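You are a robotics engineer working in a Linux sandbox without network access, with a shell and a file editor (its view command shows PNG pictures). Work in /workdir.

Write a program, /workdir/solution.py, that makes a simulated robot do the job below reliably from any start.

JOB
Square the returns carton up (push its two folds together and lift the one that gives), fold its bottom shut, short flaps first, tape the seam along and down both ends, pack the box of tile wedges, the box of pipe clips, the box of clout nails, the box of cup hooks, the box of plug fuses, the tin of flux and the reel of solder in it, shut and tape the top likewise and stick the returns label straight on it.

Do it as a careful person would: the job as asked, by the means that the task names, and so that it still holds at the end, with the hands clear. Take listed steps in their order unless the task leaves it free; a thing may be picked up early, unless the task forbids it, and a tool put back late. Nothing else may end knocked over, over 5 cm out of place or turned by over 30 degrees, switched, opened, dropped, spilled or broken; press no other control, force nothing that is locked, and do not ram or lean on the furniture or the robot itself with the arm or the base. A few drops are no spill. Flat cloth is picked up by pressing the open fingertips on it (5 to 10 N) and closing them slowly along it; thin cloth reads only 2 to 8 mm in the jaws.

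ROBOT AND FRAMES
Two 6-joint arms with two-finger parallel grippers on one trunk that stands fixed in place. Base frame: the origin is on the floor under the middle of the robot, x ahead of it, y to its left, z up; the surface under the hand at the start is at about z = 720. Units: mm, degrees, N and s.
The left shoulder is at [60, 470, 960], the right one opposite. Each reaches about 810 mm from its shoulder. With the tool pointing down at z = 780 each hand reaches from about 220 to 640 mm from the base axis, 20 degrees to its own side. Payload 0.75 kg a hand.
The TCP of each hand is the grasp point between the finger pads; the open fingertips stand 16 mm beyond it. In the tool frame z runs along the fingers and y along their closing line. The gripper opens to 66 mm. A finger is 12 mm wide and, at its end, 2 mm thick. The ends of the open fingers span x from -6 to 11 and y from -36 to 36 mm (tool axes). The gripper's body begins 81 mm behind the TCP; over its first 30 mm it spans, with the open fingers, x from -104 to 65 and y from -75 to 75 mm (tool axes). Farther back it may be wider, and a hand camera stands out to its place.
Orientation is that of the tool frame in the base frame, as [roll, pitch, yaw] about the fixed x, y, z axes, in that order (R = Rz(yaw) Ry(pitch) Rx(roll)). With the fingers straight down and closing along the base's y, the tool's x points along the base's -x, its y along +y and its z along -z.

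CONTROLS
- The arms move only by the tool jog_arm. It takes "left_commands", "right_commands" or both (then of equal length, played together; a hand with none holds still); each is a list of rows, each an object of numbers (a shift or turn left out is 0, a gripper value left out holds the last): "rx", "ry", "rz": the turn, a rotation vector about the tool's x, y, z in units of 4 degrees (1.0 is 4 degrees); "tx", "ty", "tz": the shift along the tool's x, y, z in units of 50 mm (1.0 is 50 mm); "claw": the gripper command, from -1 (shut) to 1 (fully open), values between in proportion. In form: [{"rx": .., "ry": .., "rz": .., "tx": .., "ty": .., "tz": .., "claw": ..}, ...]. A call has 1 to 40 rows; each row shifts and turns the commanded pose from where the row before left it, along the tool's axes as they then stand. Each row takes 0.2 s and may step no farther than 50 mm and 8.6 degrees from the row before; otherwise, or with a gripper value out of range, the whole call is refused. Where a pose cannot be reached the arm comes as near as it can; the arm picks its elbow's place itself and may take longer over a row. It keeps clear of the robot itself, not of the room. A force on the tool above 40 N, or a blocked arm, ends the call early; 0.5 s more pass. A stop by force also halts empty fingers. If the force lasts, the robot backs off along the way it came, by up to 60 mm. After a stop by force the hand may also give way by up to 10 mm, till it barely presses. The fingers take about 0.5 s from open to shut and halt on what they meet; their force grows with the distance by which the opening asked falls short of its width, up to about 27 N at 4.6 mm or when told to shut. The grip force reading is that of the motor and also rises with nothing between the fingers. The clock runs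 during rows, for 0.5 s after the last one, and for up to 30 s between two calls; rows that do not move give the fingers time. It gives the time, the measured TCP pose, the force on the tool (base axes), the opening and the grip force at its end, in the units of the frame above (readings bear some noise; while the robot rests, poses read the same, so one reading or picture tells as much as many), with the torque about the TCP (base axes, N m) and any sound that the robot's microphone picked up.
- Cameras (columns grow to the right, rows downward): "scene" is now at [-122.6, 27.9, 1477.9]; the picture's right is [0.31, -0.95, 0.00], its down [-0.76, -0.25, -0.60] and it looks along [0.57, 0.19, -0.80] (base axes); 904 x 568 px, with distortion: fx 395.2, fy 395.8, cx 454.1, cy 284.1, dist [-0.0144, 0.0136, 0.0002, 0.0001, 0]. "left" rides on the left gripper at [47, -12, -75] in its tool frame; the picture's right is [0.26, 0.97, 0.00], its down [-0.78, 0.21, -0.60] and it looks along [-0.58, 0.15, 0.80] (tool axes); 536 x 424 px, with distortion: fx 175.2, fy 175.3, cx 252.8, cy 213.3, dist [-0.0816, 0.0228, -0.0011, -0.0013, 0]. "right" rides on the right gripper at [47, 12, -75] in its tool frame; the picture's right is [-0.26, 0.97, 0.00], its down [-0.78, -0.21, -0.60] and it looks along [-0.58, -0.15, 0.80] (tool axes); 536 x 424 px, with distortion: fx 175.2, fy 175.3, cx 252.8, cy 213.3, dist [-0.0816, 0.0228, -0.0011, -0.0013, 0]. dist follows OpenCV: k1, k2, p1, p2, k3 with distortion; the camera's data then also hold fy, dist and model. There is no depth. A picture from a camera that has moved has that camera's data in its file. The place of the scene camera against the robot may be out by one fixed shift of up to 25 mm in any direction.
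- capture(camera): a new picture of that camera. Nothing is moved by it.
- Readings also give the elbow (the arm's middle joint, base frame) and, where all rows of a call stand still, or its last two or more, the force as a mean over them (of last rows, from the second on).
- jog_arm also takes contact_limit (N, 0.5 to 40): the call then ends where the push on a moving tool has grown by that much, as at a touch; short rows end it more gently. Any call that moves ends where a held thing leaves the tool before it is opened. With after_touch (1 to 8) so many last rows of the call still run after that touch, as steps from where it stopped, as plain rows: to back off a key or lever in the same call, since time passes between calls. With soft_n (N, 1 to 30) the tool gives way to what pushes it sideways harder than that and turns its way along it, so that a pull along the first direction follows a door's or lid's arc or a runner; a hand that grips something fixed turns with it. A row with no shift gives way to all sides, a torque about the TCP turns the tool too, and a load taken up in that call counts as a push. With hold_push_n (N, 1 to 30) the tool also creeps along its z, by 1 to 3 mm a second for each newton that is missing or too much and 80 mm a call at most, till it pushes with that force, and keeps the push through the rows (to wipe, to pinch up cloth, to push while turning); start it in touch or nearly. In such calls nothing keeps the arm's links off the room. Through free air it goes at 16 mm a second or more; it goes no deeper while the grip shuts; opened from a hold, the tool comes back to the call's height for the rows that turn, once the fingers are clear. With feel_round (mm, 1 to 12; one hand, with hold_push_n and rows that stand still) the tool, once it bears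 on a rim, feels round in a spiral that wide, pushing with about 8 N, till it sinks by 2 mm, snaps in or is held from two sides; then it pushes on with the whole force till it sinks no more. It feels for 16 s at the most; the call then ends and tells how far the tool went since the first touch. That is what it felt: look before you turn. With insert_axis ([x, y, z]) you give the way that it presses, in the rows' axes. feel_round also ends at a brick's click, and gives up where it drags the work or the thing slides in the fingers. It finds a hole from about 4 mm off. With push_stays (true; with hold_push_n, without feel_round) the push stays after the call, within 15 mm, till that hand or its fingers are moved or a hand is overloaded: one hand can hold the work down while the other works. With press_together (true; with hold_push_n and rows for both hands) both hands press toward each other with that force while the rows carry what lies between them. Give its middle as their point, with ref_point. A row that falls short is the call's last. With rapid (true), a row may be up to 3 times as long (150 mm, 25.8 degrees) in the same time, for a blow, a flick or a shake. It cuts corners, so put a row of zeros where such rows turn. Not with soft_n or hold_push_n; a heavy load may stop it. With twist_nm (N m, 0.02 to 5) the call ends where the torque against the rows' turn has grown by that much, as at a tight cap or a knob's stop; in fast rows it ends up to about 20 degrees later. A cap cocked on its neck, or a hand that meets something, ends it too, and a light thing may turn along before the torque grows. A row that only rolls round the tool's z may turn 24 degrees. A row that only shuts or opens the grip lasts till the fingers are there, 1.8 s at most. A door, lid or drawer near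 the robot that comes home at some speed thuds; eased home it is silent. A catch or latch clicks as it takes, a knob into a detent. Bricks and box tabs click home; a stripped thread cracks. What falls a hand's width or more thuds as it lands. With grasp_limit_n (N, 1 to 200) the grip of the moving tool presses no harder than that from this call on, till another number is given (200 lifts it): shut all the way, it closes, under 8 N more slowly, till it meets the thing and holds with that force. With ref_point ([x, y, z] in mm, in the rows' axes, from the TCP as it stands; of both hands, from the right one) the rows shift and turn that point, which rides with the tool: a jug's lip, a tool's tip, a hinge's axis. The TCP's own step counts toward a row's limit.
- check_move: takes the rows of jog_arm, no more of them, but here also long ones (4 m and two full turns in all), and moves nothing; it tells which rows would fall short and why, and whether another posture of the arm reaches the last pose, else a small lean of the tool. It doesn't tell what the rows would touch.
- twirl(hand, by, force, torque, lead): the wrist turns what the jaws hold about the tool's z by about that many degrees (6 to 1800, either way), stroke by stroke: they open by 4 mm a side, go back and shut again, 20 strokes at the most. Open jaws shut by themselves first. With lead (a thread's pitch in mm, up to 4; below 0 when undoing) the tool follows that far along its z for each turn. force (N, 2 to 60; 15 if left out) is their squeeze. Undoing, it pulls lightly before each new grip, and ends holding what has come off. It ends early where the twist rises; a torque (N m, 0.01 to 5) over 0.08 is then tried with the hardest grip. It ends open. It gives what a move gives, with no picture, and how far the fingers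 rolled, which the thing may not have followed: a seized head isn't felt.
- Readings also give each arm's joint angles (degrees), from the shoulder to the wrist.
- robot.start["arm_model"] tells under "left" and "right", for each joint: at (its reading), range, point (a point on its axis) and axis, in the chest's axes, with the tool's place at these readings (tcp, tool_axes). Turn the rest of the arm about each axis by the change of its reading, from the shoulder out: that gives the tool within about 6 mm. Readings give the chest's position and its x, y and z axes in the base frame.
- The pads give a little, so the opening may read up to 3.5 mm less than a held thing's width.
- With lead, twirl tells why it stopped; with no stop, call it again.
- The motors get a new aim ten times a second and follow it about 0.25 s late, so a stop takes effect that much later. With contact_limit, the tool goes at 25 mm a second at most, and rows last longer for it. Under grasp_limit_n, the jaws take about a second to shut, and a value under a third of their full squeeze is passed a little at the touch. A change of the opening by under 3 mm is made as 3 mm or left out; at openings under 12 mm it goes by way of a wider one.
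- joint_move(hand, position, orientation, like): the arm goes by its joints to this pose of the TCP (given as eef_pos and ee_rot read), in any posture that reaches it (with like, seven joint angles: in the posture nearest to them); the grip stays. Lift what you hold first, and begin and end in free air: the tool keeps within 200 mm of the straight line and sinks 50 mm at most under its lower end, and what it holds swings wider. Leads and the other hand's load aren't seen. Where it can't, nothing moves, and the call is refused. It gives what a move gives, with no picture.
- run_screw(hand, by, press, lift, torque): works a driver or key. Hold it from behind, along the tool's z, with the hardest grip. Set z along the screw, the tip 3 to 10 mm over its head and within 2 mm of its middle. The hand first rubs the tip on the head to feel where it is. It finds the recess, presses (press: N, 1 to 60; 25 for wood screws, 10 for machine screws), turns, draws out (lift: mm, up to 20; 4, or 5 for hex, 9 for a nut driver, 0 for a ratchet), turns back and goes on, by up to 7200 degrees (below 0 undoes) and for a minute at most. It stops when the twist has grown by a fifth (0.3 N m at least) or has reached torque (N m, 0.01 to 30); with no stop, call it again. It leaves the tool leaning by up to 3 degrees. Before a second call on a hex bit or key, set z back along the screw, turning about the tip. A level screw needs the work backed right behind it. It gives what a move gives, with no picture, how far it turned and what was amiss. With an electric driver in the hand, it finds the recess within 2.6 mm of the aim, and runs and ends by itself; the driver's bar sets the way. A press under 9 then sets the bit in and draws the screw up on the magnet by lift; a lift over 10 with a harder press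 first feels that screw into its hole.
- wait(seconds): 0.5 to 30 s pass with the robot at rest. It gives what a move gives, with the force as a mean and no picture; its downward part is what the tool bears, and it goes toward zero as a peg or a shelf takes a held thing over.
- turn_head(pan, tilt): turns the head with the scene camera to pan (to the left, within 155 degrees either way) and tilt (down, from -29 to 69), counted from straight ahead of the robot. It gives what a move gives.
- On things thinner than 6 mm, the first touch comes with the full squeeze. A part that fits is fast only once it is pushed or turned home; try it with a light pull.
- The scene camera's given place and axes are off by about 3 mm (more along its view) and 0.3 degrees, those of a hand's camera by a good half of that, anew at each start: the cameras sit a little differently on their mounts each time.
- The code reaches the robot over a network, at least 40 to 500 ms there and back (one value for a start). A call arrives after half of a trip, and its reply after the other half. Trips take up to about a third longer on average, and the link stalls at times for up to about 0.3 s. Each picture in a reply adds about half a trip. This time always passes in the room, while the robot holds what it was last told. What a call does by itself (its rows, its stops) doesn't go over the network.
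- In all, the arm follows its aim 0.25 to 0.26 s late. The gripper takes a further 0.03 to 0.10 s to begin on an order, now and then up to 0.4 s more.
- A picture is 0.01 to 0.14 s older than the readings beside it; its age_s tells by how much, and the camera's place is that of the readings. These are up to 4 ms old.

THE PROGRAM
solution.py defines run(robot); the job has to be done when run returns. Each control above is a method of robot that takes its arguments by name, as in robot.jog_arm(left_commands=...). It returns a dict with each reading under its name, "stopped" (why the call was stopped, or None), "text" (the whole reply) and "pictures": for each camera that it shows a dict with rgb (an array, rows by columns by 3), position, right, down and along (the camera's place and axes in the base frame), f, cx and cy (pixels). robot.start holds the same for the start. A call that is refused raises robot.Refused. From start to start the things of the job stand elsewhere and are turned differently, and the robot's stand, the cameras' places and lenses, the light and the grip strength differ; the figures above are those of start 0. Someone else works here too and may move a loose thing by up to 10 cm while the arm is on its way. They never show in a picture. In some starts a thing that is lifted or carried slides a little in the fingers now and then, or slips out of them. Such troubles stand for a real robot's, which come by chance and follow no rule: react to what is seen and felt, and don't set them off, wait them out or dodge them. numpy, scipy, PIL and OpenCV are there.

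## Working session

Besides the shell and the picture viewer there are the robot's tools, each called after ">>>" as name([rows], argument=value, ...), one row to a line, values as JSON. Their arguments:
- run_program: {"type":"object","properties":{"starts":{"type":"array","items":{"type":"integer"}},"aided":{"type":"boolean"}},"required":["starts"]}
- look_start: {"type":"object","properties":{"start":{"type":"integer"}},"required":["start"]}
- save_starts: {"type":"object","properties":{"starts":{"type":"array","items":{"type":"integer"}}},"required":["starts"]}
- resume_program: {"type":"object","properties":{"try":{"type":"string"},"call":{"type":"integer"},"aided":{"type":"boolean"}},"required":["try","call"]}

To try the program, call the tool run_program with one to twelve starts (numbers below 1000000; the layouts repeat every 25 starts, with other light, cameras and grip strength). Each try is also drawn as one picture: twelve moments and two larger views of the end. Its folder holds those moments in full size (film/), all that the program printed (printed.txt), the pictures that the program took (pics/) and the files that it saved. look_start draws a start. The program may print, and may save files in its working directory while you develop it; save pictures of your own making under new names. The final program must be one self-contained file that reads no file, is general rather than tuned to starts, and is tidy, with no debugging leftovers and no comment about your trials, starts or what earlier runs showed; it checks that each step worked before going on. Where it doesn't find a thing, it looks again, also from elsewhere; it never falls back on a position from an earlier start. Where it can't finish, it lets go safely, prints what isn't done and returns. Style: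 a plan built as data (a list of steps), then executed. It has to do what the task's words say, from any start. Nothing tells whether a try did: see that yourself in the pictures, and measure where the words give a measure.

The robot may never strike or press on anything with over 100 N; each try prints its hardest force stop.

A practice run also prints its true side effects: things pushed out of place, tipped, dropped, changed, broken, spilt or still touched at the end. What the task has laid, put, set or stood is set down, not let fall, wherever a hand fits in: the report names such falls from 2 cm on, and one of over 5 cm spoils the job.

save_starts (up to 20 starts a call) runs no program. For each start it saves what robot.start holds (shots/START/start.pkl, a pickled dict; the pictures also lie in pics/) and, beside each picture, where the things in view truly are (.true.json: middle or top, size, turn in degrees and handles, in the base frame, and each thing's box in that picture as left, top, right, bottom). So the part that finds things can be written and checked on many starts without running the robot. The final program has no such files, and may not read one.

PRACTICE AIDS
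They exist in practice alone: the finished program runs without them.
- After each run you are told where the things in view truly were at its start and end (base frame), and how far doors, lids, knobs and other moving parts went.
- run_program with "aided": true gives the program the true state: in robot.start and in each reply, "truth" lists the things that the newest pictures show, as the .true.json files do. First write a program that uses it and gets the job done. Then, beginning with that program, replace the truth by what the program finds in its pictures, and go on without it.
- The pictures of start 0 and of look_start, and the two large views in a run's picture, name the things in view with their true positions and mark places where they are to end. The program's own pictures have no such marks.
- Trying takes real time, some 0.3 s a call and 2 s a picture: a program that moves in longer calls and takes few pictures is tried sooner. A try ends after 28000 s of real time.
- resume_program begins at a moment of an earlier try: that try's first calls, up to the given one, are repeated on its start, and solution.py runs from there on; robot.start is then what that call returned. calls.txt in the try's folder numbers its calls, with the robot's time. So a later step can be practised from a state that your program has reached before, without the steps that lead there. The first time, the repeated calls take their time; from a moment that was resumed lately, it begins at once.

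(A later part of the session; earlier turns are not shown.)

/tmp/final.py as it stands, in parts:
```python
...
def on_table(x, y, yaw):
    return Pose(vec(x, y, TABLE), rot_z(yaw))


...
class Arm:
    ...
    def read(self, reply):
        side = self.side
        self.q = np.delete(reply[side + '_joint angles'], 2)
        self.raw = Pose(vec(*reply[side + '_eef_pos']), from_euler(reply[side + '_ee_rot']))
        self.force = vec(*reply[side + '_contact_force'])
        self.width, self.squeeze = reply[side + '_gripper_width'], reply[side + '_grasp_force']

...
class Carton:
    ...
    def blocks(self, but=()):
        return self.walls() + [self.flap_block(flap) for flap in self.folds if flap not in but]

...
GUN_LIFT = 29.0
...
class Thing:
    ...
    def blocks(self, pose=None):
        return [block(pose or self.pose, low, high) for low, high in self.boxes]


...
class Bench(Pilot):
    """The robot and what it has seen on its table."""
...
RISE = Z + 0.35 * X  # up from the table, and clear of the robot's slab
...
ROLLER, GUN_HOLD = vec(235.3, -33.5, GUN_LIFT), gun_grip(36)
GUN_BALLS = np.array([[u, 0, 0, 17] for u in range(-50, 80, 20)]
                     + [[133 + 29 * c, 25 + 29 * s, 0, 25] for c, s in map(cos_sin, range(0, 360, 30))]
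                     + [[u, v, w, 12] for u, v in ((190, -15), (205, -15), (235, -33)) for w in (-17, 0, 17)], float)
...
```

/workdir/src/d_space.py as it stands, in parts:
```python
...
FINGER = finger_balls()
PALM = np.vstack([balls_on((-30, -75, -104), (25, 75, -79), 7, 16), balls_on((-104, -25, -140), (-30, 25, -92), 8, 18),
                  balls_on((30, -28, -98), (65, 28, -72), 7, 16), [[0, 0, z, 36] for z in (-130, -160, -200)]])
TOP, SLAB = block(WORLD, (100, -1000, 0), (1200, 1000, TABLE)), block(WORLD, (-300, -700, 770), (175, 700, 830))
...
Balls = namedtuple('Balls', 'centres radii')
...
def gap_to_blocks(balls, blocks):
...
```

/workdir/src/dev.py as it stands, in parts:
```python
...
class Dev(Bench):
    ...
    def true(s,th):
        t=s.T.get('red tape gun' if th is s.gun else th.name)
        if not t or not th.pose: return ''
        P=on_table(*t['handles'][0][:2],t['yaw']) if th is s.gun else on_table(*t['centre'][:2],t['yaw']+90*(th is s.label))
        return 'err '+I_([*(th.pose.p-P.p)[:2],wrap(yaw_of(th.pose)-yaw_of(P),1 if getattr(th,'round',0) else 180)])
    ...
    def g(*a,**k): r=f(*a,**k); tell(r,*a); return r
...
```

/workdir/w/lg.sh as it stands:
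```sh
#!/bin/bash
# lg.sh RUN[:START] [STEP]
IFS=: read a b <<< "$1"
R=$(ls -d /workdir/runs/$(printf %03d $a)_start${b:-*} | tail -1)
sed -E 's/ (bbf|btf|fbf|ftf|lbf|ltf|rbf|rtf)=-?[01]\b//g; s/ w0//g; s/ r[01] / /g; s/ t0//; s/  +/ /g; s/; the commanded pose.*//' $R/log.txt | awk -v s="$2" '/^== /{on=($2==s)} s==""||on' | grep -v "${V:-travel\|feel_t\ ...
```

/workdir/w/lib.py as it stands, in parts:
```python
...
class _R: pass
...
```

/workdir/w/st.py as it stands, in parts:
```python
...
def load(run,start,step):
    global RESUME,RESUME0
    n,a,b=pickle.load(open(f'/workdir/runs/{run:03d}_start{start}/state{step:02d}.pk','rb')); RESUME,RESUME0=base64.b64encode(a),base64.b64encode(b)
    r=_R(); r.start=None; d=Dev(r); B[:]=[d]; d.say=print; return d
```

```bash
cd /workdir; cat src/g_eyes.py
```

```text
# ---------------------------------------------------------------- finding things

TABLE_GRID = grid(vec(300, -420, TABLE), np.arange(0, 750, 8)[:, None] * Y, np.arange(0, 380, 8)[:, None] * X)


def table_colour(views):
    colours = np.concatenate([sample(view.rgb, view.project(TABLE_GRID)).reshape(-1, 3) for view in views]).astype(float)
    grey = colours[colours.max(1) < 1.4 * colours.min(1)]
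    return np.median(grey[grey[:, 1] > 0.55 * np.percentile(grey[:, 1], 90)], 0)


def unhidden(view):
    """Which pixels of a picture show neither the arms nor the robot's slab."""
    height, width = view.rgb.shape[:2]
    ground = view.on_level(np.mgrid[2:width:4, 2:height:4].T, SLAB.pose.p[2] + SLAB.half[2])
    free = (ground[..., 0] > SLAB.pose.p[0] + SLAB.half[0] + 4) | (view.pose.p[0] > 175)
    free = cv2.resize(free.astype(np.uint8), (width, height), interpolation=cv2.INTER_NEAREST)
    for side, (centres, radii) in view.arms.items():
        local = view.pose.local(centres)
        sizes = view.matrix[0, 0] * (radii + 4) * np.linalg.norm(local, axis=1) / np.maximum(local[:, 2], 1) ** 2
        some = slice(2 * len(FINGER) if side == view.camera else None)
        for pixel, size in zip(view.project(centres)[some], sizes[some]):
            if pixel[0] > -999 and size < 200:
                cv2.circle(free, pixel.round().astype(int).tolist(), round(size), 0, -1)
    if view.camera in SIDES:
        free[int(0.8 * height):] = 0
    return free


class Samples:
    """The colours that a picture shows at some points."""

    def __init__(self, view, points):
        pixels = view.project(points)
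        self.seen = sample(view.free, pixels, cv2.INTER_NEAREST).astype(np.float32)
        for box in view.screens:
            self.seen[screens(box, view.pose.p, points)] = 0
        red, green, blue = np.moveaxis(np.log((sample(view.rgb, pixels) + np.float32(4)) / np.float32(view.white + 4)), -1, 0)
        self.red, self.blue, self.light = red - green, blue - green, (red + green + blue) / 3

    def unshaded(self, size):
        """A grid of samples with their brightness taken against the bare table, in squares of so many of them."""
        plain = (self.seen > 0) & (np.hypot(self.red, self.blue) < 0.25)
        if size < len(plain):
            coarse = np.where(plain, self.light, -1)[::4, ::4]
            table = cv2.resize(ndimage.percentile_filter(coarse, 85, size // 4), plain.shape[::-1])
        else:
            table = np.percentile(self.light[plain], 70) if plain.mean() > 0.05 else 0
        self.light -= np.clip(table, -1, 0.3)
        return self

    def likeness(self, name):
        paint = PAINTS[name]
        strength = (self.red * paint.red + self.blue * paint.blue) / (paint.red ** 2 + paint.blue ** 2 + 1e-9)
        strength = np.clip(strength, paint.weakest, paint.strongest)
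        spread = 0.07 + 0.15 * np.hypot(self.red, self.blue) + 0.04 * np.maximum(-self.light, 0)
        off = np.hypot(self.red - strength * paint.red, self.blue - strength * paint.blue) / spread
        shade = (self.light - np.clip(self.light, paint.darkest, paint.lightest)) / 0.2
        return np.exp(-off ** 2 - shade ** 2)

    def evidence(self, name):
        """From 1 where the paint shows to -1 where something else does; 0 where nothing can be told."""
        if name is None:
            return 0 * self.seen
        if name in PAINTS:
            return self.seen * (2 * self.likeness(name) - 1)
        middle, span = SHADES[name]
        shade = (self.light - middle) / span
        if name in ('dark', 'sooty'):
            shade = np.minimum(shade, 3.5 - 10 * np.hypot(self.red, self.blue))
        return self.seen * np.clip(shade, -1, 1)


class Patch:
    """A picture redrawn as seen straight toward a spot, to hold drawings of a thing against."""

    def __init__(self, view, centre, radius, size):
        self.pose = Pose(view.pose.p, frame(centre - view.pose.p, x=view.pose.R[:, 0] + 0.01))
        depth = norm(centre - view.pose.p)
        span = min(radius / depth, 1.4)
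        ticks = np.linspace(-span, span, size)[:, None] * depth
        self.samples = Samples(view, grid(centre, ticks * self.pose.R[:, 0], ticks * self.pose.R[:, 1])).unshaded(size)
        self.size, self.scale = size, (size - 1) / 2 / span
        self.names, self.maps = [None], self.samples.evidence(None).reshape(1, -1)

    def draw(self, parts, pose):
        canvas, eye = np.zeros((self.size, self.size), np.uint8), pose.local(self.pose.p)
        local = (self.pose.inverse() @ pose) @ np.concatenate([part.points for part in parts])
        pixels = (16 * (self.scale * local[:, :2] / np.maximum(local[:, 2:], 10) + (self.size - 1) / 2)).astype(np.int32)
        for paint, points, facing in parts:
            outline, pixels = pixels[:len(points)], pixels[len(points):]
            if paint not in self.names:
                self.names.append(paint)
                self.maps = np.vstack([self.maps, self.samples.evidence(paint).ravel()])
            if facing is None or (eye - points[0]) @ facing > 0:
                cv2.fillConvexPoly(canvas, cv2.convexHull(outline), self.names.index(paint), shift=4)
        return canvas.ravel()

    def judge(self, parts, pose):
        """The evidence for a drawing, and how many of its pixels are in view, paint by paint."""
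        canvas = self.draw(parts, pose)
        inside = np.flatnonzero(canvas)
        paints = canvas[inside]
        return np.array([np.bincount(paints, weights, len(self.names))[1:]
                         for weights in (self.maps[paints, inside], self.samples.seen.ravel()[inside], None)])


POOR = 0.15
Fit = namedtuple('Fit', 'pose shape quality merit proof seen weight')


def patches_for(parts, views, pose, slack, size):
    """Patches that take in a thing, and the thing's radius."""
    points = pose @ np.concatenate([part.points for part in parts])
    centre = (points.min(0) + points.max(0)) / 2
    radius = np.linalg.norm(points - centre, axis=1).max()
    return [Patch(view, centre, 1.1 * radius + 2 * slack, size) for view in views], radius


def verdict(patches, parts, pose, shape=()):
    """How well a drawing suits some patches: its quality goes by the worst paint and its merit by all of them.

    A paint that hardly shows counts for little, and the quality allows for those that show in patches only.
    The proof is how clearly the first paint does show in the best picture."""
    evidence, seen, total = np.array([patch.judge(parts, pose) for patch in patches]).swapaxes(0, 1)
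    doubt = 0.04 * seen.sum() + 1
    marks = (evidence.sum(0) + doubt / 2) / (seen.sum(0) + doubt)
    quality = (marks + 0.45 * np.isin(patches[0].names[1:], PATCHY)).min()
    proof = (evidence[:, 0] / (seen[:, 0] + 0.04 * total.sum(1) + 1)).max()
    return Fit(pose, tuple(shape), quality, marks.mean() + marks.min(), proof, (seen.sum(1) / (total.sum(1) + 1)).max(),
               evidence.sum(1) @ [patch.scale ** -2 for patch in patches])


def sure(seen):
    """Whether a Fit leaves no doubt that the thing is there."""
    return seen.seen > 0.5 and seen.quality > POOR and seen.merit > 0.6 and seen.proof > 0.25


def fit(parts_of, views, pose, shape=(), slack=12, size=150, leash=math.inf):
    """The pose in a given one's level, and the shape numbers, at which a thing's drawing suits the pictures best."""
    patches, radius = patches_for(parts_of(*shape), views, pose, slack, size)

    def misfit(x):
        evidence = sum(patch.judge(parts_of(*x[3:]), pose @ slid(*x[:3]))[0].sum() for patch in patches)
        return 1000 * max(norm(x[:2]) - leash, 0) - evidence

    x = vec(0, 0, 0, *shape)
    for step in (slack, slack / 3):
        simplex = x + step * np.vstack([0 * x, np.diag([1, 1, 60 / radius] + [0.5] * len(shape))])
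        x = optimize.minimize(misfit, x, method='Nelder-Mead', options={'initial_simplex': simplex, 'xatol': 0.25, 'fatol': 1e9}).x
    return verdict(patches, parts_of(*x[3:]), pose @ slid(*x[:3]), x[3:])


def top_view(parts):
    """Spots of a thing as seen from above, and of the table round it: paint, x, y and height."""
    tops = [(part, cv2.convexHull(part.points[:, :2].astype(np.float32))) for part in parts
            if part.facing is None or part.facing[2] > 0]
    points = np.concatenate([part.points for part in parts])[:, :2]
    low, high = points.min(0), points.max(0)
    pitch = math.sqrt(np.prod(high - low) / 70)
    spots = []
    for x, y in itertools.product(*(np.linspace(a - 1.5 * pitch, b + 1.5 * pitch, round((b - a) / pitch) + 4)
                                    for a, b in zip(low, high))):
        depths = [cv2.pointPolygonTest(hull, (x, y), True) for _, hull in tops]
        over = [part for (part, _), depth in zip(tops, depths) if depth >= 0]
        if over and over[-1].paint:
            spots.append((over[-1].paint, x, y, over[-1].points[:, 2].max()))
        elif not over and -2 * pitch < max(depths) < -0.9 * pitch:
            spots.append(('table', x, y, 0))
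    return spots


def search(parts, views, low, high, yaws, count):
    """The poses between two corners of the table at which a thing's top fits the pictures best."""
    spots, cell = top_view(parts), 4
    border = math.ceil(max(math.hypot(x, y) for _, x, y, _ in spots) / cell)
    rows, columns = (math.ceil((b - a) / cell) for a, b in zip(low, high))
    plane = grid(vec(*low, TABLE), cell * np.arange(-border, columns + border)[:, None] * Y,
                 cell * np.arange(-border, rows + border)[:, None] * X)
    maps = {}
    for height in {spot[3] for spot in spots}:
        samples = [Samples(view, plane + height * Z).unshaded(36) for view in views]
        for paint in {spot[0] for spot in spots if spot[3] == height}:
            mean = sum(s.evidence(paint) for s in samples) / (0.5 + sum(s.seen for s in samples))
            weight = (0.25 if paint in ('table', 'light') else 1) / sum(spot[0] == paint for spot in spots) ** 0.7
            maps[paint, height] = weight * cv2.blur(mean, (2, 2))
    scores = np.zeros((len(yaws), rows, columns), np.float32)
    for score, yaw in zip(scores, yaws):
        for paint, x, y, height in spots:
            i, j = border + np.round(rot_z(yaw)[:2, :2] @ (x, y) / cell).astype(int)
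            score += maps[paint, height][i:i + rows, j:j + columns]
    best = scores.max(0)
    peaks = sorted(np.argwhere(best == ndimage.maximum_filter(best, 9)).tolist(), key=lambda at: -best[at[0], at[1]])
    return [on_table(low[0] + cell * i, low[1] + cell * j, yaws[scores[:, i, j].argmax()]) for i, j in peaks[:count]]


def best_views(views, point, count):
    """The pictures that show a point most closely."""
    def detail(view):
        around = point + family((-25, 25), (-25, 25), (0,))
        steep = -unit(point - view.pose.p)[2]
        return Samples(view, around).seen.mean() ** 2 * steep * view.matrix[0, 0] / norm(point - view.pose.p)

    return sorted(views, key=detail)[-count:]
```

```bash
cd /workdir; cat w/z.py | head -40; cat w/st.py | head -30; python3 - <<'EOF'
import pickle,glob
R=glob.glob('/workdir/runs/113_start219')[0]
last=None
for f in sorted(glob.glob(R+'/c*_scene.pkl')):
    d=pickle.load(open(f,'rb'))
    t=[t for t in d['truth'] or [] if 'label' in t['name'] or 'feeder' in t['name']]
    s=[(x['name'],[round(v) for v in x['centre']],round(x['yaw'])) for x in t if 'centre' in x]
    if s!=last: print(f[-16:],s)
    last=s
EOF
```

```text
# z.py RUN[:start] cols px width point|gun|left|right pats... : upright zoomed views -> w/m.jpg ; a pat like 5:216 switches the start
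exec(open('/workdir/w/lib.py').read())
def zoom(v,P,width,px,g=0.7):
    d=unit(P-v.pose.p); r=unit(np.cross(d,Z)); dn=np.cross(d,r); a=np.linspace(-width/2,width/2,px)[:,None]
    im=sample(v.rgb,v.project(grid(P,a*r,a*dn)),cv2.INTER_CUBIC)[:,:,::-1]; im=(255*(im/255.)**g).astype(np.uint8).copy()
    cv2.putText(im,f'{v.n}{v.camera[0]}',(3,14),0,0.5,(0,255,255),1); return im
if __name__=='__main__':
    run,cols,px,width,pt=sys.argv[1],int(sys.argv[2]),int(sys.argv[3]),float(sys.argv[4]),sys.argv[5]; rig=fakerig(); ims=[]
    rn,_,st=run.partition(':')
    for pat in sys.argv[6:]:
        if ':' in pat: st,pat=pat.split(':')
        d=f'/workdir/runs/{int(rn):03d}_start{st}' if st else int(rn)
        for v in getviews(rig,d,'%03d_*'%int(pat) if pat.isdigit() else pat):
            if pt.startswith('gun'):
                P=rig.right.true_pose(v.joints['right'])@tips_at((60,0,-22),rot_y(-32)@DOWN).inverse()@(225,-24,0)
            elif pt in SIDES: P=rig.arms[pt].true_pose(v.joints[pt])@(0,0,16)
            else: P=vec(*map(float,pt.split(',')))
            ims.append(zoom(v,P,width,px))
    tile(ims,cols)
# load(run,start,step) -> Dev bench at that state (offline)
exec(open('/workdir/w/lib.py').read())
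import base64
LAST=ONCE=0; RESUME=RESUME0=b''
os.chdir('/workdir/w/dry'); exec(open('/workdir/src/dev.py').read())
def load(run,start,step):
    global RESUME,RESUME0
    n,a,b=pickle.load(open(f'/workdir/runs/{run:03d}_start{start}/state{step:02d}.pk','rb')); RESUME,RESUME0=base64.b64encode(a),base64.b64encode(b)
    r=_R(); r.start=None; d=Dev(r); B[:]=[d]; d.say=print; return d
9/c006_scene.pkl [('returns label', [582, -363, 795], -87), ('label feeder', [608, -362, 757], -87)]
9/c169_scene.pkl [('returns label', [582, -363, 795], -87)]
9/c178_scene.pkl [('returns label', [582, -363, 795], -87), ('label feeder', [608, -362, 757], -87)]
9/c193_scene.pkl [('returns label', [582, -363, 795], -87)]
9/c196_scene.pkl [('returns label', [583, -364, 795], -87)]
9/c222_scene.pkl [('returns label', [583, -364, 795], -87), ('label feeder', [609, -362, 757], -87)]
9/c373_scene.pkl [('returns label', [583, -364, 795], -87)]
9/c382_scene.pkl [('returns label', [583, -364, 795], -87), ('label feeder', [609, -362, 757], -87)]
9/c397_scene.pkl [('returns label', [583, -363, 801], -87), ('label feeder', [609, -362, 757], -87)]
9/c400_scene.pkl [('returns label', [594, -367, 795], -75), ('label feeder', [609, -362, 757], -87)]
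9/c442_scene.pkl [('returns label', [395, -99, 825], -113), ('label feeder', [574, -368, 757], -89)]
```

```bash
cd /workdir; V=zzz W=200 w/lg.sh 113:219 17 | head -40; V=zzz W=200 w/lg.sh 113:219 6 | head -50; python3 w/z.py 113:219 3 400 500 520,-380,780 6 169 196 382 397 400
```

```text
== 17 tape the top n=383 t=1177 cpu=96
 [384s] C 449,22,772 y-28 t90 btf=53 bw=92
 carton 414,-57,152 -> 414,-57,152 q0.88
385 travel L 349,-26,915 e -2,-3,-2 F -2,5,1
386 grip L 348,-27,916 e -2,-4,-1 F 0,0,0 w66
387 tape L 350,-20,839 e 0,2,-1 F -7,12,24 w64
388 travel R 366,-391,896 e 1,3,0 F -4,-2,-1
389 grip R 366,-390,895 e 1,4,0 F -4,0,0 w66
 [390r]
 hand sees tape gun q0.57 260,-433,18 -> 259,-432,18 err 2,0,1
391 travel R 308,-414,808 e 0,1,-2 F 1,0,1 w66
392 grip R 307,-415,807 e 0,1,-3 F 0,0,2 w50
 [393r]
394 take_gun R 305,-413,739 e -2,3,-1 F -1,0,3 w50
395 grip R 306,-415,739 e -1,1,-1 F -3,-1,3 w22
396 take_gun R 332,-416,808 e 0,1,-2 F -1,-1,-7 w22
 [397s] C 449,21,772 y-28 t90 btf=90 bw=92 ftf=90 ltf=90 lw=88 rtf=90 rw=88
399 travel R 574,-131,973 e -2,1,4 F -5,-2,-4 w22
 [400s] C 449,20,772 y-28 t90 btf=90 bw=92 ftf=90 ltf=90 lw=88 rtf=90 rw=88
401 start_tape R 548,-109,967 e -7,10,-2 F 9,1,-6 w22 heard:rip
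403 start_tape R 417,-42,1011 e -2,-1,-1 F 4,3,3 w22 heard:rip heard:rip, rip
404 tape L 337,72,884 e -2,-2,-3 F 2,-4,-2 w66
405 grip L 337,72,884 e -3,-2,-3 F 2,-4,-2
406 travel L 463,4,899 e 0,-1,-3 F -2,4,1 heard:rip
407 tape L 465,4,844 e 1,-2,4 F -3,3,22
409 end_tape R 155,80,918 e -5,1,-2 F -7,6,-4 w22 heard:rip, rip, rip, rip, rip heard:rip
410 bear R 157,82,920 e 3,0,0 r2 F -4,-2,-3 w22
411 roll_down R 161,77,912 e 0,0,-3 F -6,7,-4 w22 heard:rip
412 roll_down R 167,73,906 e -1,1,-2 F -7,8,-5 w22 heard:rip
414 end_tape R 194,72,1040 e 0,0,0 F 0,0,-7 w22 heard:snap
415 tape L 462,4,897 e -2,-1,-4 F 0,-1,-3
416 travel L 311,470,1051 e -3,0,-1 F 3,0,2
418 travel R 330,-418,819 e 2,1,-1 F 2,1,-7 w22
419 put_back R 300,-419,740 e 0,0,0 F 1,-1,0 w22
420 put_back R 300,-418,739 e 0,1,-1 F 1,1,-2 w22
421 grip R 300,-421,738 e 0,-2,-2 F 0,-4,1 w49
422 put_back R 292,-420,815 e 0,2,-2 F 2,0,-4 w50
423 travel R 313,-472,1050 e 0,2,-2 F 0,1,-1 w50
 [424s] C 450,20,772 y-28 t90 btf=90 bw=92
 carton 414,-57,152 -> 416,-59,152 q0.87
== 6 tape the bottom n=179 t=546 cpu=72
 [180s] C 403,14,856 y165 t90 bbf=53 bw=92 lbf=90
 carton 382,-70,165 -> 381,-70,165 q0.86
181 travel L 304,-53,994 e -4,-3,-3 F -1,4,0
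182 grip L 304,-53,993 e -4,-3,-4 F 0,-2,1 w66
183 tape L 307,-49,919 e -1,1,-1 F 0,0,17 w66
184 travel R 359,-401,897 e 1,-2,2 F -4,1,0
185 grip R 360,-401,897 e 2,-1,2 F -1,0,0 w66
 [186r]
 hand sees tape gun q0.63 251,-432,15 -> 252,-429,15 err 2,1,0
187 travel R 302,-417,807 e 1,-1,-3 F 0,1,0 w66
188 grip R 301,-417,807 e 0,-1,-4 F 1,0,0 w50
 [189r]
190 take_gun R 301,-417,739 e -1,-1,-1 F -4,0,13 w50
191 grip R 302,-417,739 e 1,-1,-2 F -3,-2,12 w22
192 take_gun R 326,-418,808 e 0,-1,-3 F -2,0,-8 w22
 [193s] C 403,15,856 y165 t90 bbf=90 bw=92 fbf=90 rbf=90 rw=88
195 travel R 556,-108,1054 e 0,-1,4 F -6,-3,-5 w22
 [196s] C 403,15,856 y165 t90 bbf=90 bw=92 fbf=90 rbf=90 rw=88
197 start_tape R 529,-93,1048 e -4,5,-2 F 9,2,-3 w22
198 start_tape R 522,-92,1049 e -5,5,-2 r2 F 10,2,-4 w22
199 start_tape R 515,-90,1049 e -5,5,-3 r2 F 10,3,-4 w23 heard:rip
201 start_tape R 370,-49,1087 e -2,-1,-3 F 3,3,4 w22 heard:rip heard:rip, rip
202 tape L 276,40,966 e 0,-1,-1 F 0,-4,-2 w66
203 grip L 274,41,966 e -2,0,-1 F 0,-4,-1
204 travel L 424,3,986 e 3,1,0 F -4,3,-1
205 tape L 423,1,927 e 1,-1,4 F 2,-2,21
207 end_tape R 80,13,982 e -10,1,-1 r2 F -10,3,0 w22 heard:rip, rip, rip, rip, rip heard:rip
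208 bear R 82,13,981 e -2,0,-1 F -4,-1,-2 w22
209 roll_down R 87,12,966 e 3,-1,-1 r2 F -5,1,-2 w22 heard:rip
210 roll_down R 92,9,950 e 2,-2,-6 F -6,4,-5 w22 heard:rip
212 end_tape R 136,7,1123 e -1,0,-1 F 0,1,-6 w22 heard:snap
213 tape L 422,2,985 e 1,0,0 F 1,-1,-2
214 travel L 315,470,1053 e 1,0,1 F 3,0,1
216 travel R 328,-418,821 e 0,1,1 F 1,0,-1 w22
217 put_back R 303,-418,740 e 2,0,0 F 3,1,-1 w22
218 put_back R 300,-419,738 e 0,0,-2 F 2,0,0 w22
219 grip R 301,-418,739 e 1,1,-1 F 1,0,0 w50
220 put_back R 293,-421,815 e 1,0,-2 F 2,0,-3 w50
221 travel R 314,-472,1051 e 1,1,-1 F 0,0,-2 w50
 [222s] C 404,17,856 y165 t90 bbf=90 bw=92 lbf=90
 carton 381,-70,165 -> 384,-68,165 q0.89
 cover 1.00
223 travel R 569,-207,946 e -1,1,0 F -5,-2,-1 w50
224 grip R 570,-206,947 e 0,3,1 F -6,-3,-1 w66
 [225r]
 cover 1.00
 cover 1.00
(800, 1200, 3)
```

View /workdir/w/m.jpg

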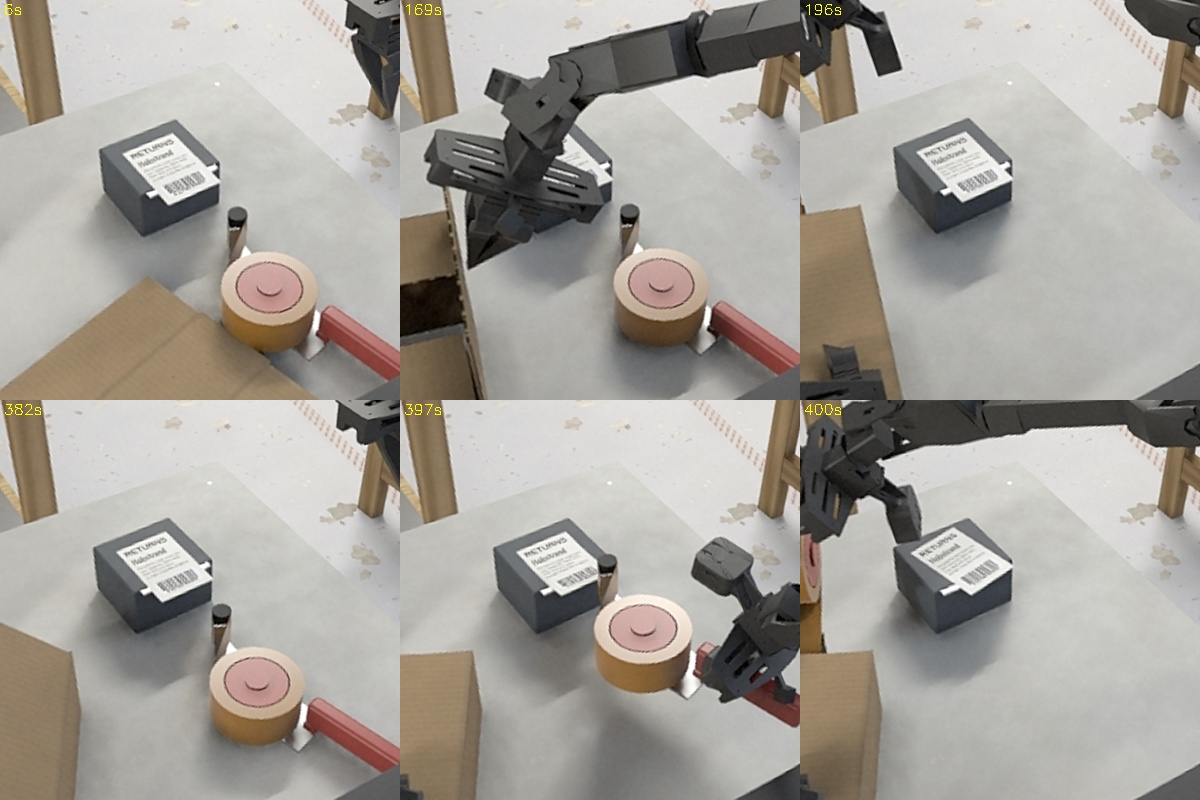

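```bash
cd /workdir; sed -n 1,94p src/d_space.py; cat w/lib.py | head -60; ls shots | tr '\n' ' '
```

```text
# ---------------------------------------------------------------- keeping clear

Block = namedtuple('Block', 'pose half')


def block(pose, low, high):
    """The box between two corners that are given in a pose's axes."""
    low, high = vec(*low), vec(*high)
    return Block(Pose(pose @ ((low + high) / 2), pose.R), np.abs(high - low) / 2)


def balls_on(low, high, radius=5, gap=13):
    """Balls (x, y, z, radius) that line the faces of a box."""
    ticks = [np.linspace(a + radius, b - radius, max(2, math.ceil((b - a - 2 * radius) / gap) + 1))
             for a, b in zip(low, high)]
    return np.array([[*p, radius] for p in itertools.product(*ticks) if any(c in (t[0], t[-1]) for c, t in zip(p, ticks))])


def finger_balls():
    balls = []
    for z in (14.5, 10, 4, -3, -11, -20, -30, -42, -55, -68):
        back = min(TIP - z, 61)
        inner, outer, wide = 0.087 * back, 2 + 0.41 * back, np.interp(back, (0, 61), (8.5, 30))
        radius = min((outer - inner) / 2, 6)
        across = np.linspace(radius - wide, wide - radius, math.ceil(2 * (wide - radius) / (4 + radius)) + 1)
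        balls += [[x + 2.5, y, z, radius] for x in across for y in {round(inner + radius, 1), round(outer - radius, 1)}]
    return np.array(balls)


FINGER = finger_balls()
PALM = np.vstack([balls_on((-30, -75, -104), (25, 75, -79), 7, 16), balls_on((-104, -25, -140), (-30, 25, -92), 8, 18),
                  balls_on((30, -28, -98), (65, 28, -72), 7, 16), [[0, 0, z, 36] for z in (-130, -160, -200)]])
TOP, SLAB = block(WORLD, (100, -1000, 0), (1200, 1000, TABLE)), block(WORLD, (-300, -700, 770), (175, 700, 830))
FURNITURE = [TOP, SLAB]


LIMB_RADII = vec(36, 36, 36, 36, 36, 38, 45, 52, 40, 30, 30, 30)
Balls = namedtuple('Balls', 'centres radii')


def arm_balls(side, tool, q, opening, load):
    """Balls that cover an arm, or a stack of them: first the fingers and what they hold, then the hand and links."""
    finger = FINGER + (0, opening / 2, 0, 0)
    hand = np.vstack([finger, finger * (1, -1, 1, 1), load.balls, PALM])
    yaw, lean = np.radians(-SIGN[side] * q[..., 0]), np.radians(q[..., 1] + UPPER_BEND)
    upper = UPPER * np.array([np.cos(yaw) * np.sin(lean), np.sin(yaw) * np.sin(lean), np.cos(lean)]).T[..., None, :]
    elbow, wrist, f = SHOULDER[side] + upper, tool.ahead(-HAND).p[..., None, :], np.linspace(0, 1, 8)[:, None]
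    centres = [tool.p[..., None, :] + hand[:, :3] @ tool.R.swapaxes(-1, -2), wrist + f * (elbow - wrist),
               elbow - f[1:5] * upper]
    return Balls(np.concatenate(centres, -2).astype(np.float32), np.append(hand[:, 3], LIMB_RADII).astype(np.float32))


def gap_to_blocks(balls, blocks):
    gap = np.full(balls.centres.shape[:-2], 100.0)
    points = balls.centres.reshape(-1, 3)
    low, high = points.min(0) - 80, points.max(0) + 80
    for pose, half in blocks:
        extent = np.abs(pose.R) @ half
        if np.all(pose.p + extent > low) and np.all(pose.p - extent < high):
            beyond = np.abs(np.float32(pose.R.T) @ points.T - np.float32(pose.p @ pose.R)[:, None]) - np.float32(half)[:, None]
            apart = np.sqrt((np.maximum(beyond, 0) ** 2).sum(0)) + np.minimum(beyond.max(0), 0)
            gap = np.minimum(gap, (apart.reshape(balls.centres.shape[:-1]) - balls.radii).min(-1))
    return gap


def screens(box, eye, points):
    """Whether a block lies between an eye and each of some points."""
    start = box.pose.local(eye)
    ray = box.pose.local(points) - start + 1e-9
    enter, leave = np.sort([(side * box.half - start) / ray for side in (-1, 1)], 0)
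    return np.maximum(enter.max(-1), 0) < np.minimum(leave.min(-1), 1)


def joined(*rooms):
    return Balls(*map(np.concatenate, zip(*rooms)))


def coarse(balls):
    """An arm's balls with only every third one of the hand."""
    some = np.r_[0:len(balls.radii) - 15:3, -15:0]
    return Balls(balls.centres[..., some, :], balls.radii[some])


def gap_between(balls, others):
    centres, radii = coarse(balls)
    apart = (distance.cdist(centres.reshape(-1, 3), others.centres) - others.radii).min(1)
    return (apart.reshape(centres.shape[:-1]) - radii).min(-1)


def other(side):
    return SIDES[1 - SIDES.index(side)]

import glob,pickle,sys,os
for f in sorted(glob.glob('/workdir/src/[a-z]_*.py')): exec(compile(open(f).read(),f,'exec'))
np.set_printoptions(linewidth=200,suppress=True,precision=2)
def rundir(run): return run if isinstance(run,str) else sorted(glob.glob(f'/workdir/runs/{int(run):03d}_*'))[-1]
def recs(run):
    f=open(rundir(run)+'/rec.pk','rb')
    while True:
        try: yield pickle.load(f)
        except EOFError: return
class _R: pass
def fakerig(start=None):
    r=_R(); r.start=start or pickle.load(open('/workdir/shots/7/start.pkl','rb')); return Rig(r)
def getview(rig,f):
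    x=pickle.load(open(f,'rb'))
    for a in rig.arms.values(): a.read(x['read'])
    if 'cal' in x and not getattr(rig,'own',0): rig.left.zero,rig.left.base,rig.left.mount,rig.right.zero,rig.right.base,rig.right.mount,rig.head_shift,rig.head_mount=x['cal']
    rig.whites.update(x.get('whites',{}))
    v=View(rig,f[:-4].split('_')[-1],x['pic']); v.truth={t['name']:t for t in x['truth'] or []}; v.n=int(os.path.basename(f)[1:].split('_')[0]); v.read=x['read']; return v
def getviews(rig,run,pat='*'): return [getview(rig,f) for f in sorted(glob.glob(f'{rundir(run)}/c{pat}.pkl'))]
def tile(ims,cols,f='/workdir/w/m.jpg'):
    H=max(i.shape[0] for i in ims); W=max(i.shape[1] for i in ims); ims=[cv2.copyMakeBorder(i,0,H-i.shape[0],0,W-i.shape[1],0) for i in ims]
    while len(ims)%cols: ims.append(ims[0]*0)
    im=np.vstack([np.hstack(ims[i:i+cols]) for i in range(0,len(ims),cols)]); cv2.imwrite(f,im); print(im.shape)
0 1 10 11 12 13 14 15 16 17 18 19 2 20 21 22 23 24 3 4 5 6 7 8 9 
```

```bash
cd /workdir; cat > w/t93.py <<'EOF'
exec(open('/workdir/w/lib.py').read())
import json
def truth(n):
    T={}
    for f in glob.glob(f'/workdir/shots/{n}/pics/*.true.json'):
        d=json.load(open(f)); d=d if isinstance(d,list) else d.get('things',d)
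        for t in d: T[t['name']]=t
    return T
r=_R(); r.start=pickle.load(open('/workdir/shots/7/start.pkl','rb')); b=Bench(r)
GB=GUN_BALLS[:,:3]+GUN_LIFT*Z
for n in range(25):
    T=truth(n); g=T.get('red tape gun'); l=T.get('returns label')
    if not g or not l: print(n,'missing',bool(g),bool(l)); continue
    G=on_table(*g['handles'][0][:2],g['yaw']); L=on_table(*l['centre'][:2],l['yaw']+90)
    lb=b.label.blocks(L); o=[]
    for rise in (Z,Z+.18*X,RISE):
        gl=min(gap_to_blocks(Balls(G@GB+up*rise,GUN_BALLS[:,3]),lb) for up in range(0,81,5))
        gs=min(gap_to_blocks(Balls(G@GB+up*rise,GUN_BALLS[:,3]),[SLAB]) for up in range(0,81,5))
        H=G@GUN_HOLD; hb=np.vstack([FINGER+(0,11,0,0),(FINGER+(0,11,0,0))*(1,-1,1,1),PALM])
        hs=min(gap_to_blocks(Balls(H@hb[:,:3]+up*rise,hb[:,3]),[SLAB]) for up in range(0,81,5))
        o.append('%4d %4d %4d'%(gl,gs,hs))
    print('%2d'%n,G.p[:2].round(),round(g['yaw']),L.p[:2].round(),round(l['yaw']+90),' | '.join(o))
EOF
python3 w/t93.py
```

```text
0 missing False True
1 missing False True
2 missing False True
3 missing False True
4 missing False True
5 missing False True
6 missing False True
7 missing False True
8 missing False True
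9 missing False True
10 missing False True
11 missing False True
12 missing False True
13 missing False True
14 missing False True
15 missing False True
16 missing False True
17 missing False True
18 missing False True
19 missing False True
20 missing False True
21 missing False True
22 missing False True
23 missing False True
24 missing False True
```

```bash
cd /workdir; python3 - <<'EOF'
s=open('w/t93.py').read()
a=s.index('def truth'); b=s.index('r=_R()')
s=s[:a]+'''def truth(n):
    T={}
    for R in sorted(glob.glob('/workdir/runs/1[01][0-9]_start*'))[::-1]:
        if int(R.split('start')[-1])%25!=n: continue
        for f in sorted(glob.glob(R+'/c0[0-9]*_scene.pkl'))[:3]:
            for t in pickle.load(open(f,'rb'))['truth'] or []: T.setdefault(t['name'],t)
        if 'red tape gun' in T and 'returns label' in T: break
    return T
'''+s[b:]
open('w/t93.py','w').write(s)
EOF
python3 w/t93.py
```

```text
 0 [ 367. -447.] 18 [ 708. -230.] -9  100  100  100 |  100  100  100 |  100  100  100
 1 [ 332. -548.] 23 [ 676. -369.] -27   87  100  100 |   80  100  100 |   73  100  100
 2 [ 316. -454.] 5 [ 713. -268.] 29  100  100   67 |  100  100   67 |  100  100   67
 3 [ 381. -527.] 18 [ 716. -377.] -3   71  100  100 |   65  100  100 |   56  100  100
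 4 [ 341. -420.] 27 [ 677. -321.] 35   35  100  100 |   25  100  100 |   15  100  100
 5 [ 375. -518.] 8 [ 695. -368.] -8   93  100  100 |   87  100  100 |   77  100  100
 6 [ 330. -462.] 10 [ 640. -264.] 7  100  100  100 |  100  100  100 |   97  100  100
 7 [ 332. -548.] 5 [ 615. -395.] 0   68  100  100 |   61  100  100 |   54  100  100
 8 [ 297. -515.] -10 [ 670. -415.] 8  100   55   52 |  100   58   52 |  100   58   52
 9 [ 364. -442.] -1 [ 714. -248.] 10  100  100  100 |  100  100  100 |  100  100  100
10 [ 347. -524.] 15 [ 668. -308.] -3  100  100  100 |  100  100  100 |  100  100  100
11 [ 332. -448.] 5 [ 615. -295.] 0   68  100  100 |   61  100  100 |   54  100  100
12 [ 351. -348.] -7 [ 693. -279.] 35   96  100  100 |   86  100  100 |   76  100  100
13 [ 383. -553.] -4 [ 622. -388.] -1   64  100  100 |   58  100  100 |   53  100  100
14 [ 298. -480.] 9 [ 632. -312.] -16  100   56   53 |  100   59   53 |  100   59   53
15 [ 386. -567.] 1 [ 666. -359.] 15  100  100  100 |  100  100  100 |  100  100  100
16 [ 510. -443.] -5 [ 688. -267.] -9   53  100  100 |   52  100  100 |   50  100  100
17 [ 456. -504.] 3 [ 654. -297.] 5  100  100  100 |  100  100  100 |  100  100  100
18 [ 382. -398.] 5 [ 665. -245.] 0   68  100  100 |   61  100  100 |   54  100  100
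19 [ 250. -430.] 15 [ 582. -363.] 3   29    9   14 |   17   13   14 |    5   15   14
20 [ 449. -459.] 10 [ 712. -249.] 3   97  100  100 |   90  100  100 |   83  100  100
21 [ 373. -347.] -12 [ 711. -259.] 13  100  100  100 |   97  100  100 |   85  100  100
22 [ 332. -448.] 5 [ 615. -295.] 0   68  100  100 |   61  100  100 |   54  100  100
23 [ 334. -396.] 2 [ 638. -261.] 1   78  100  100 |   69  100  100 |   60  100  100
24 [ 257. -521.] 2 [ 548. -317.] 32  100   15   19 |  100   18   19 |  100   20   19
```

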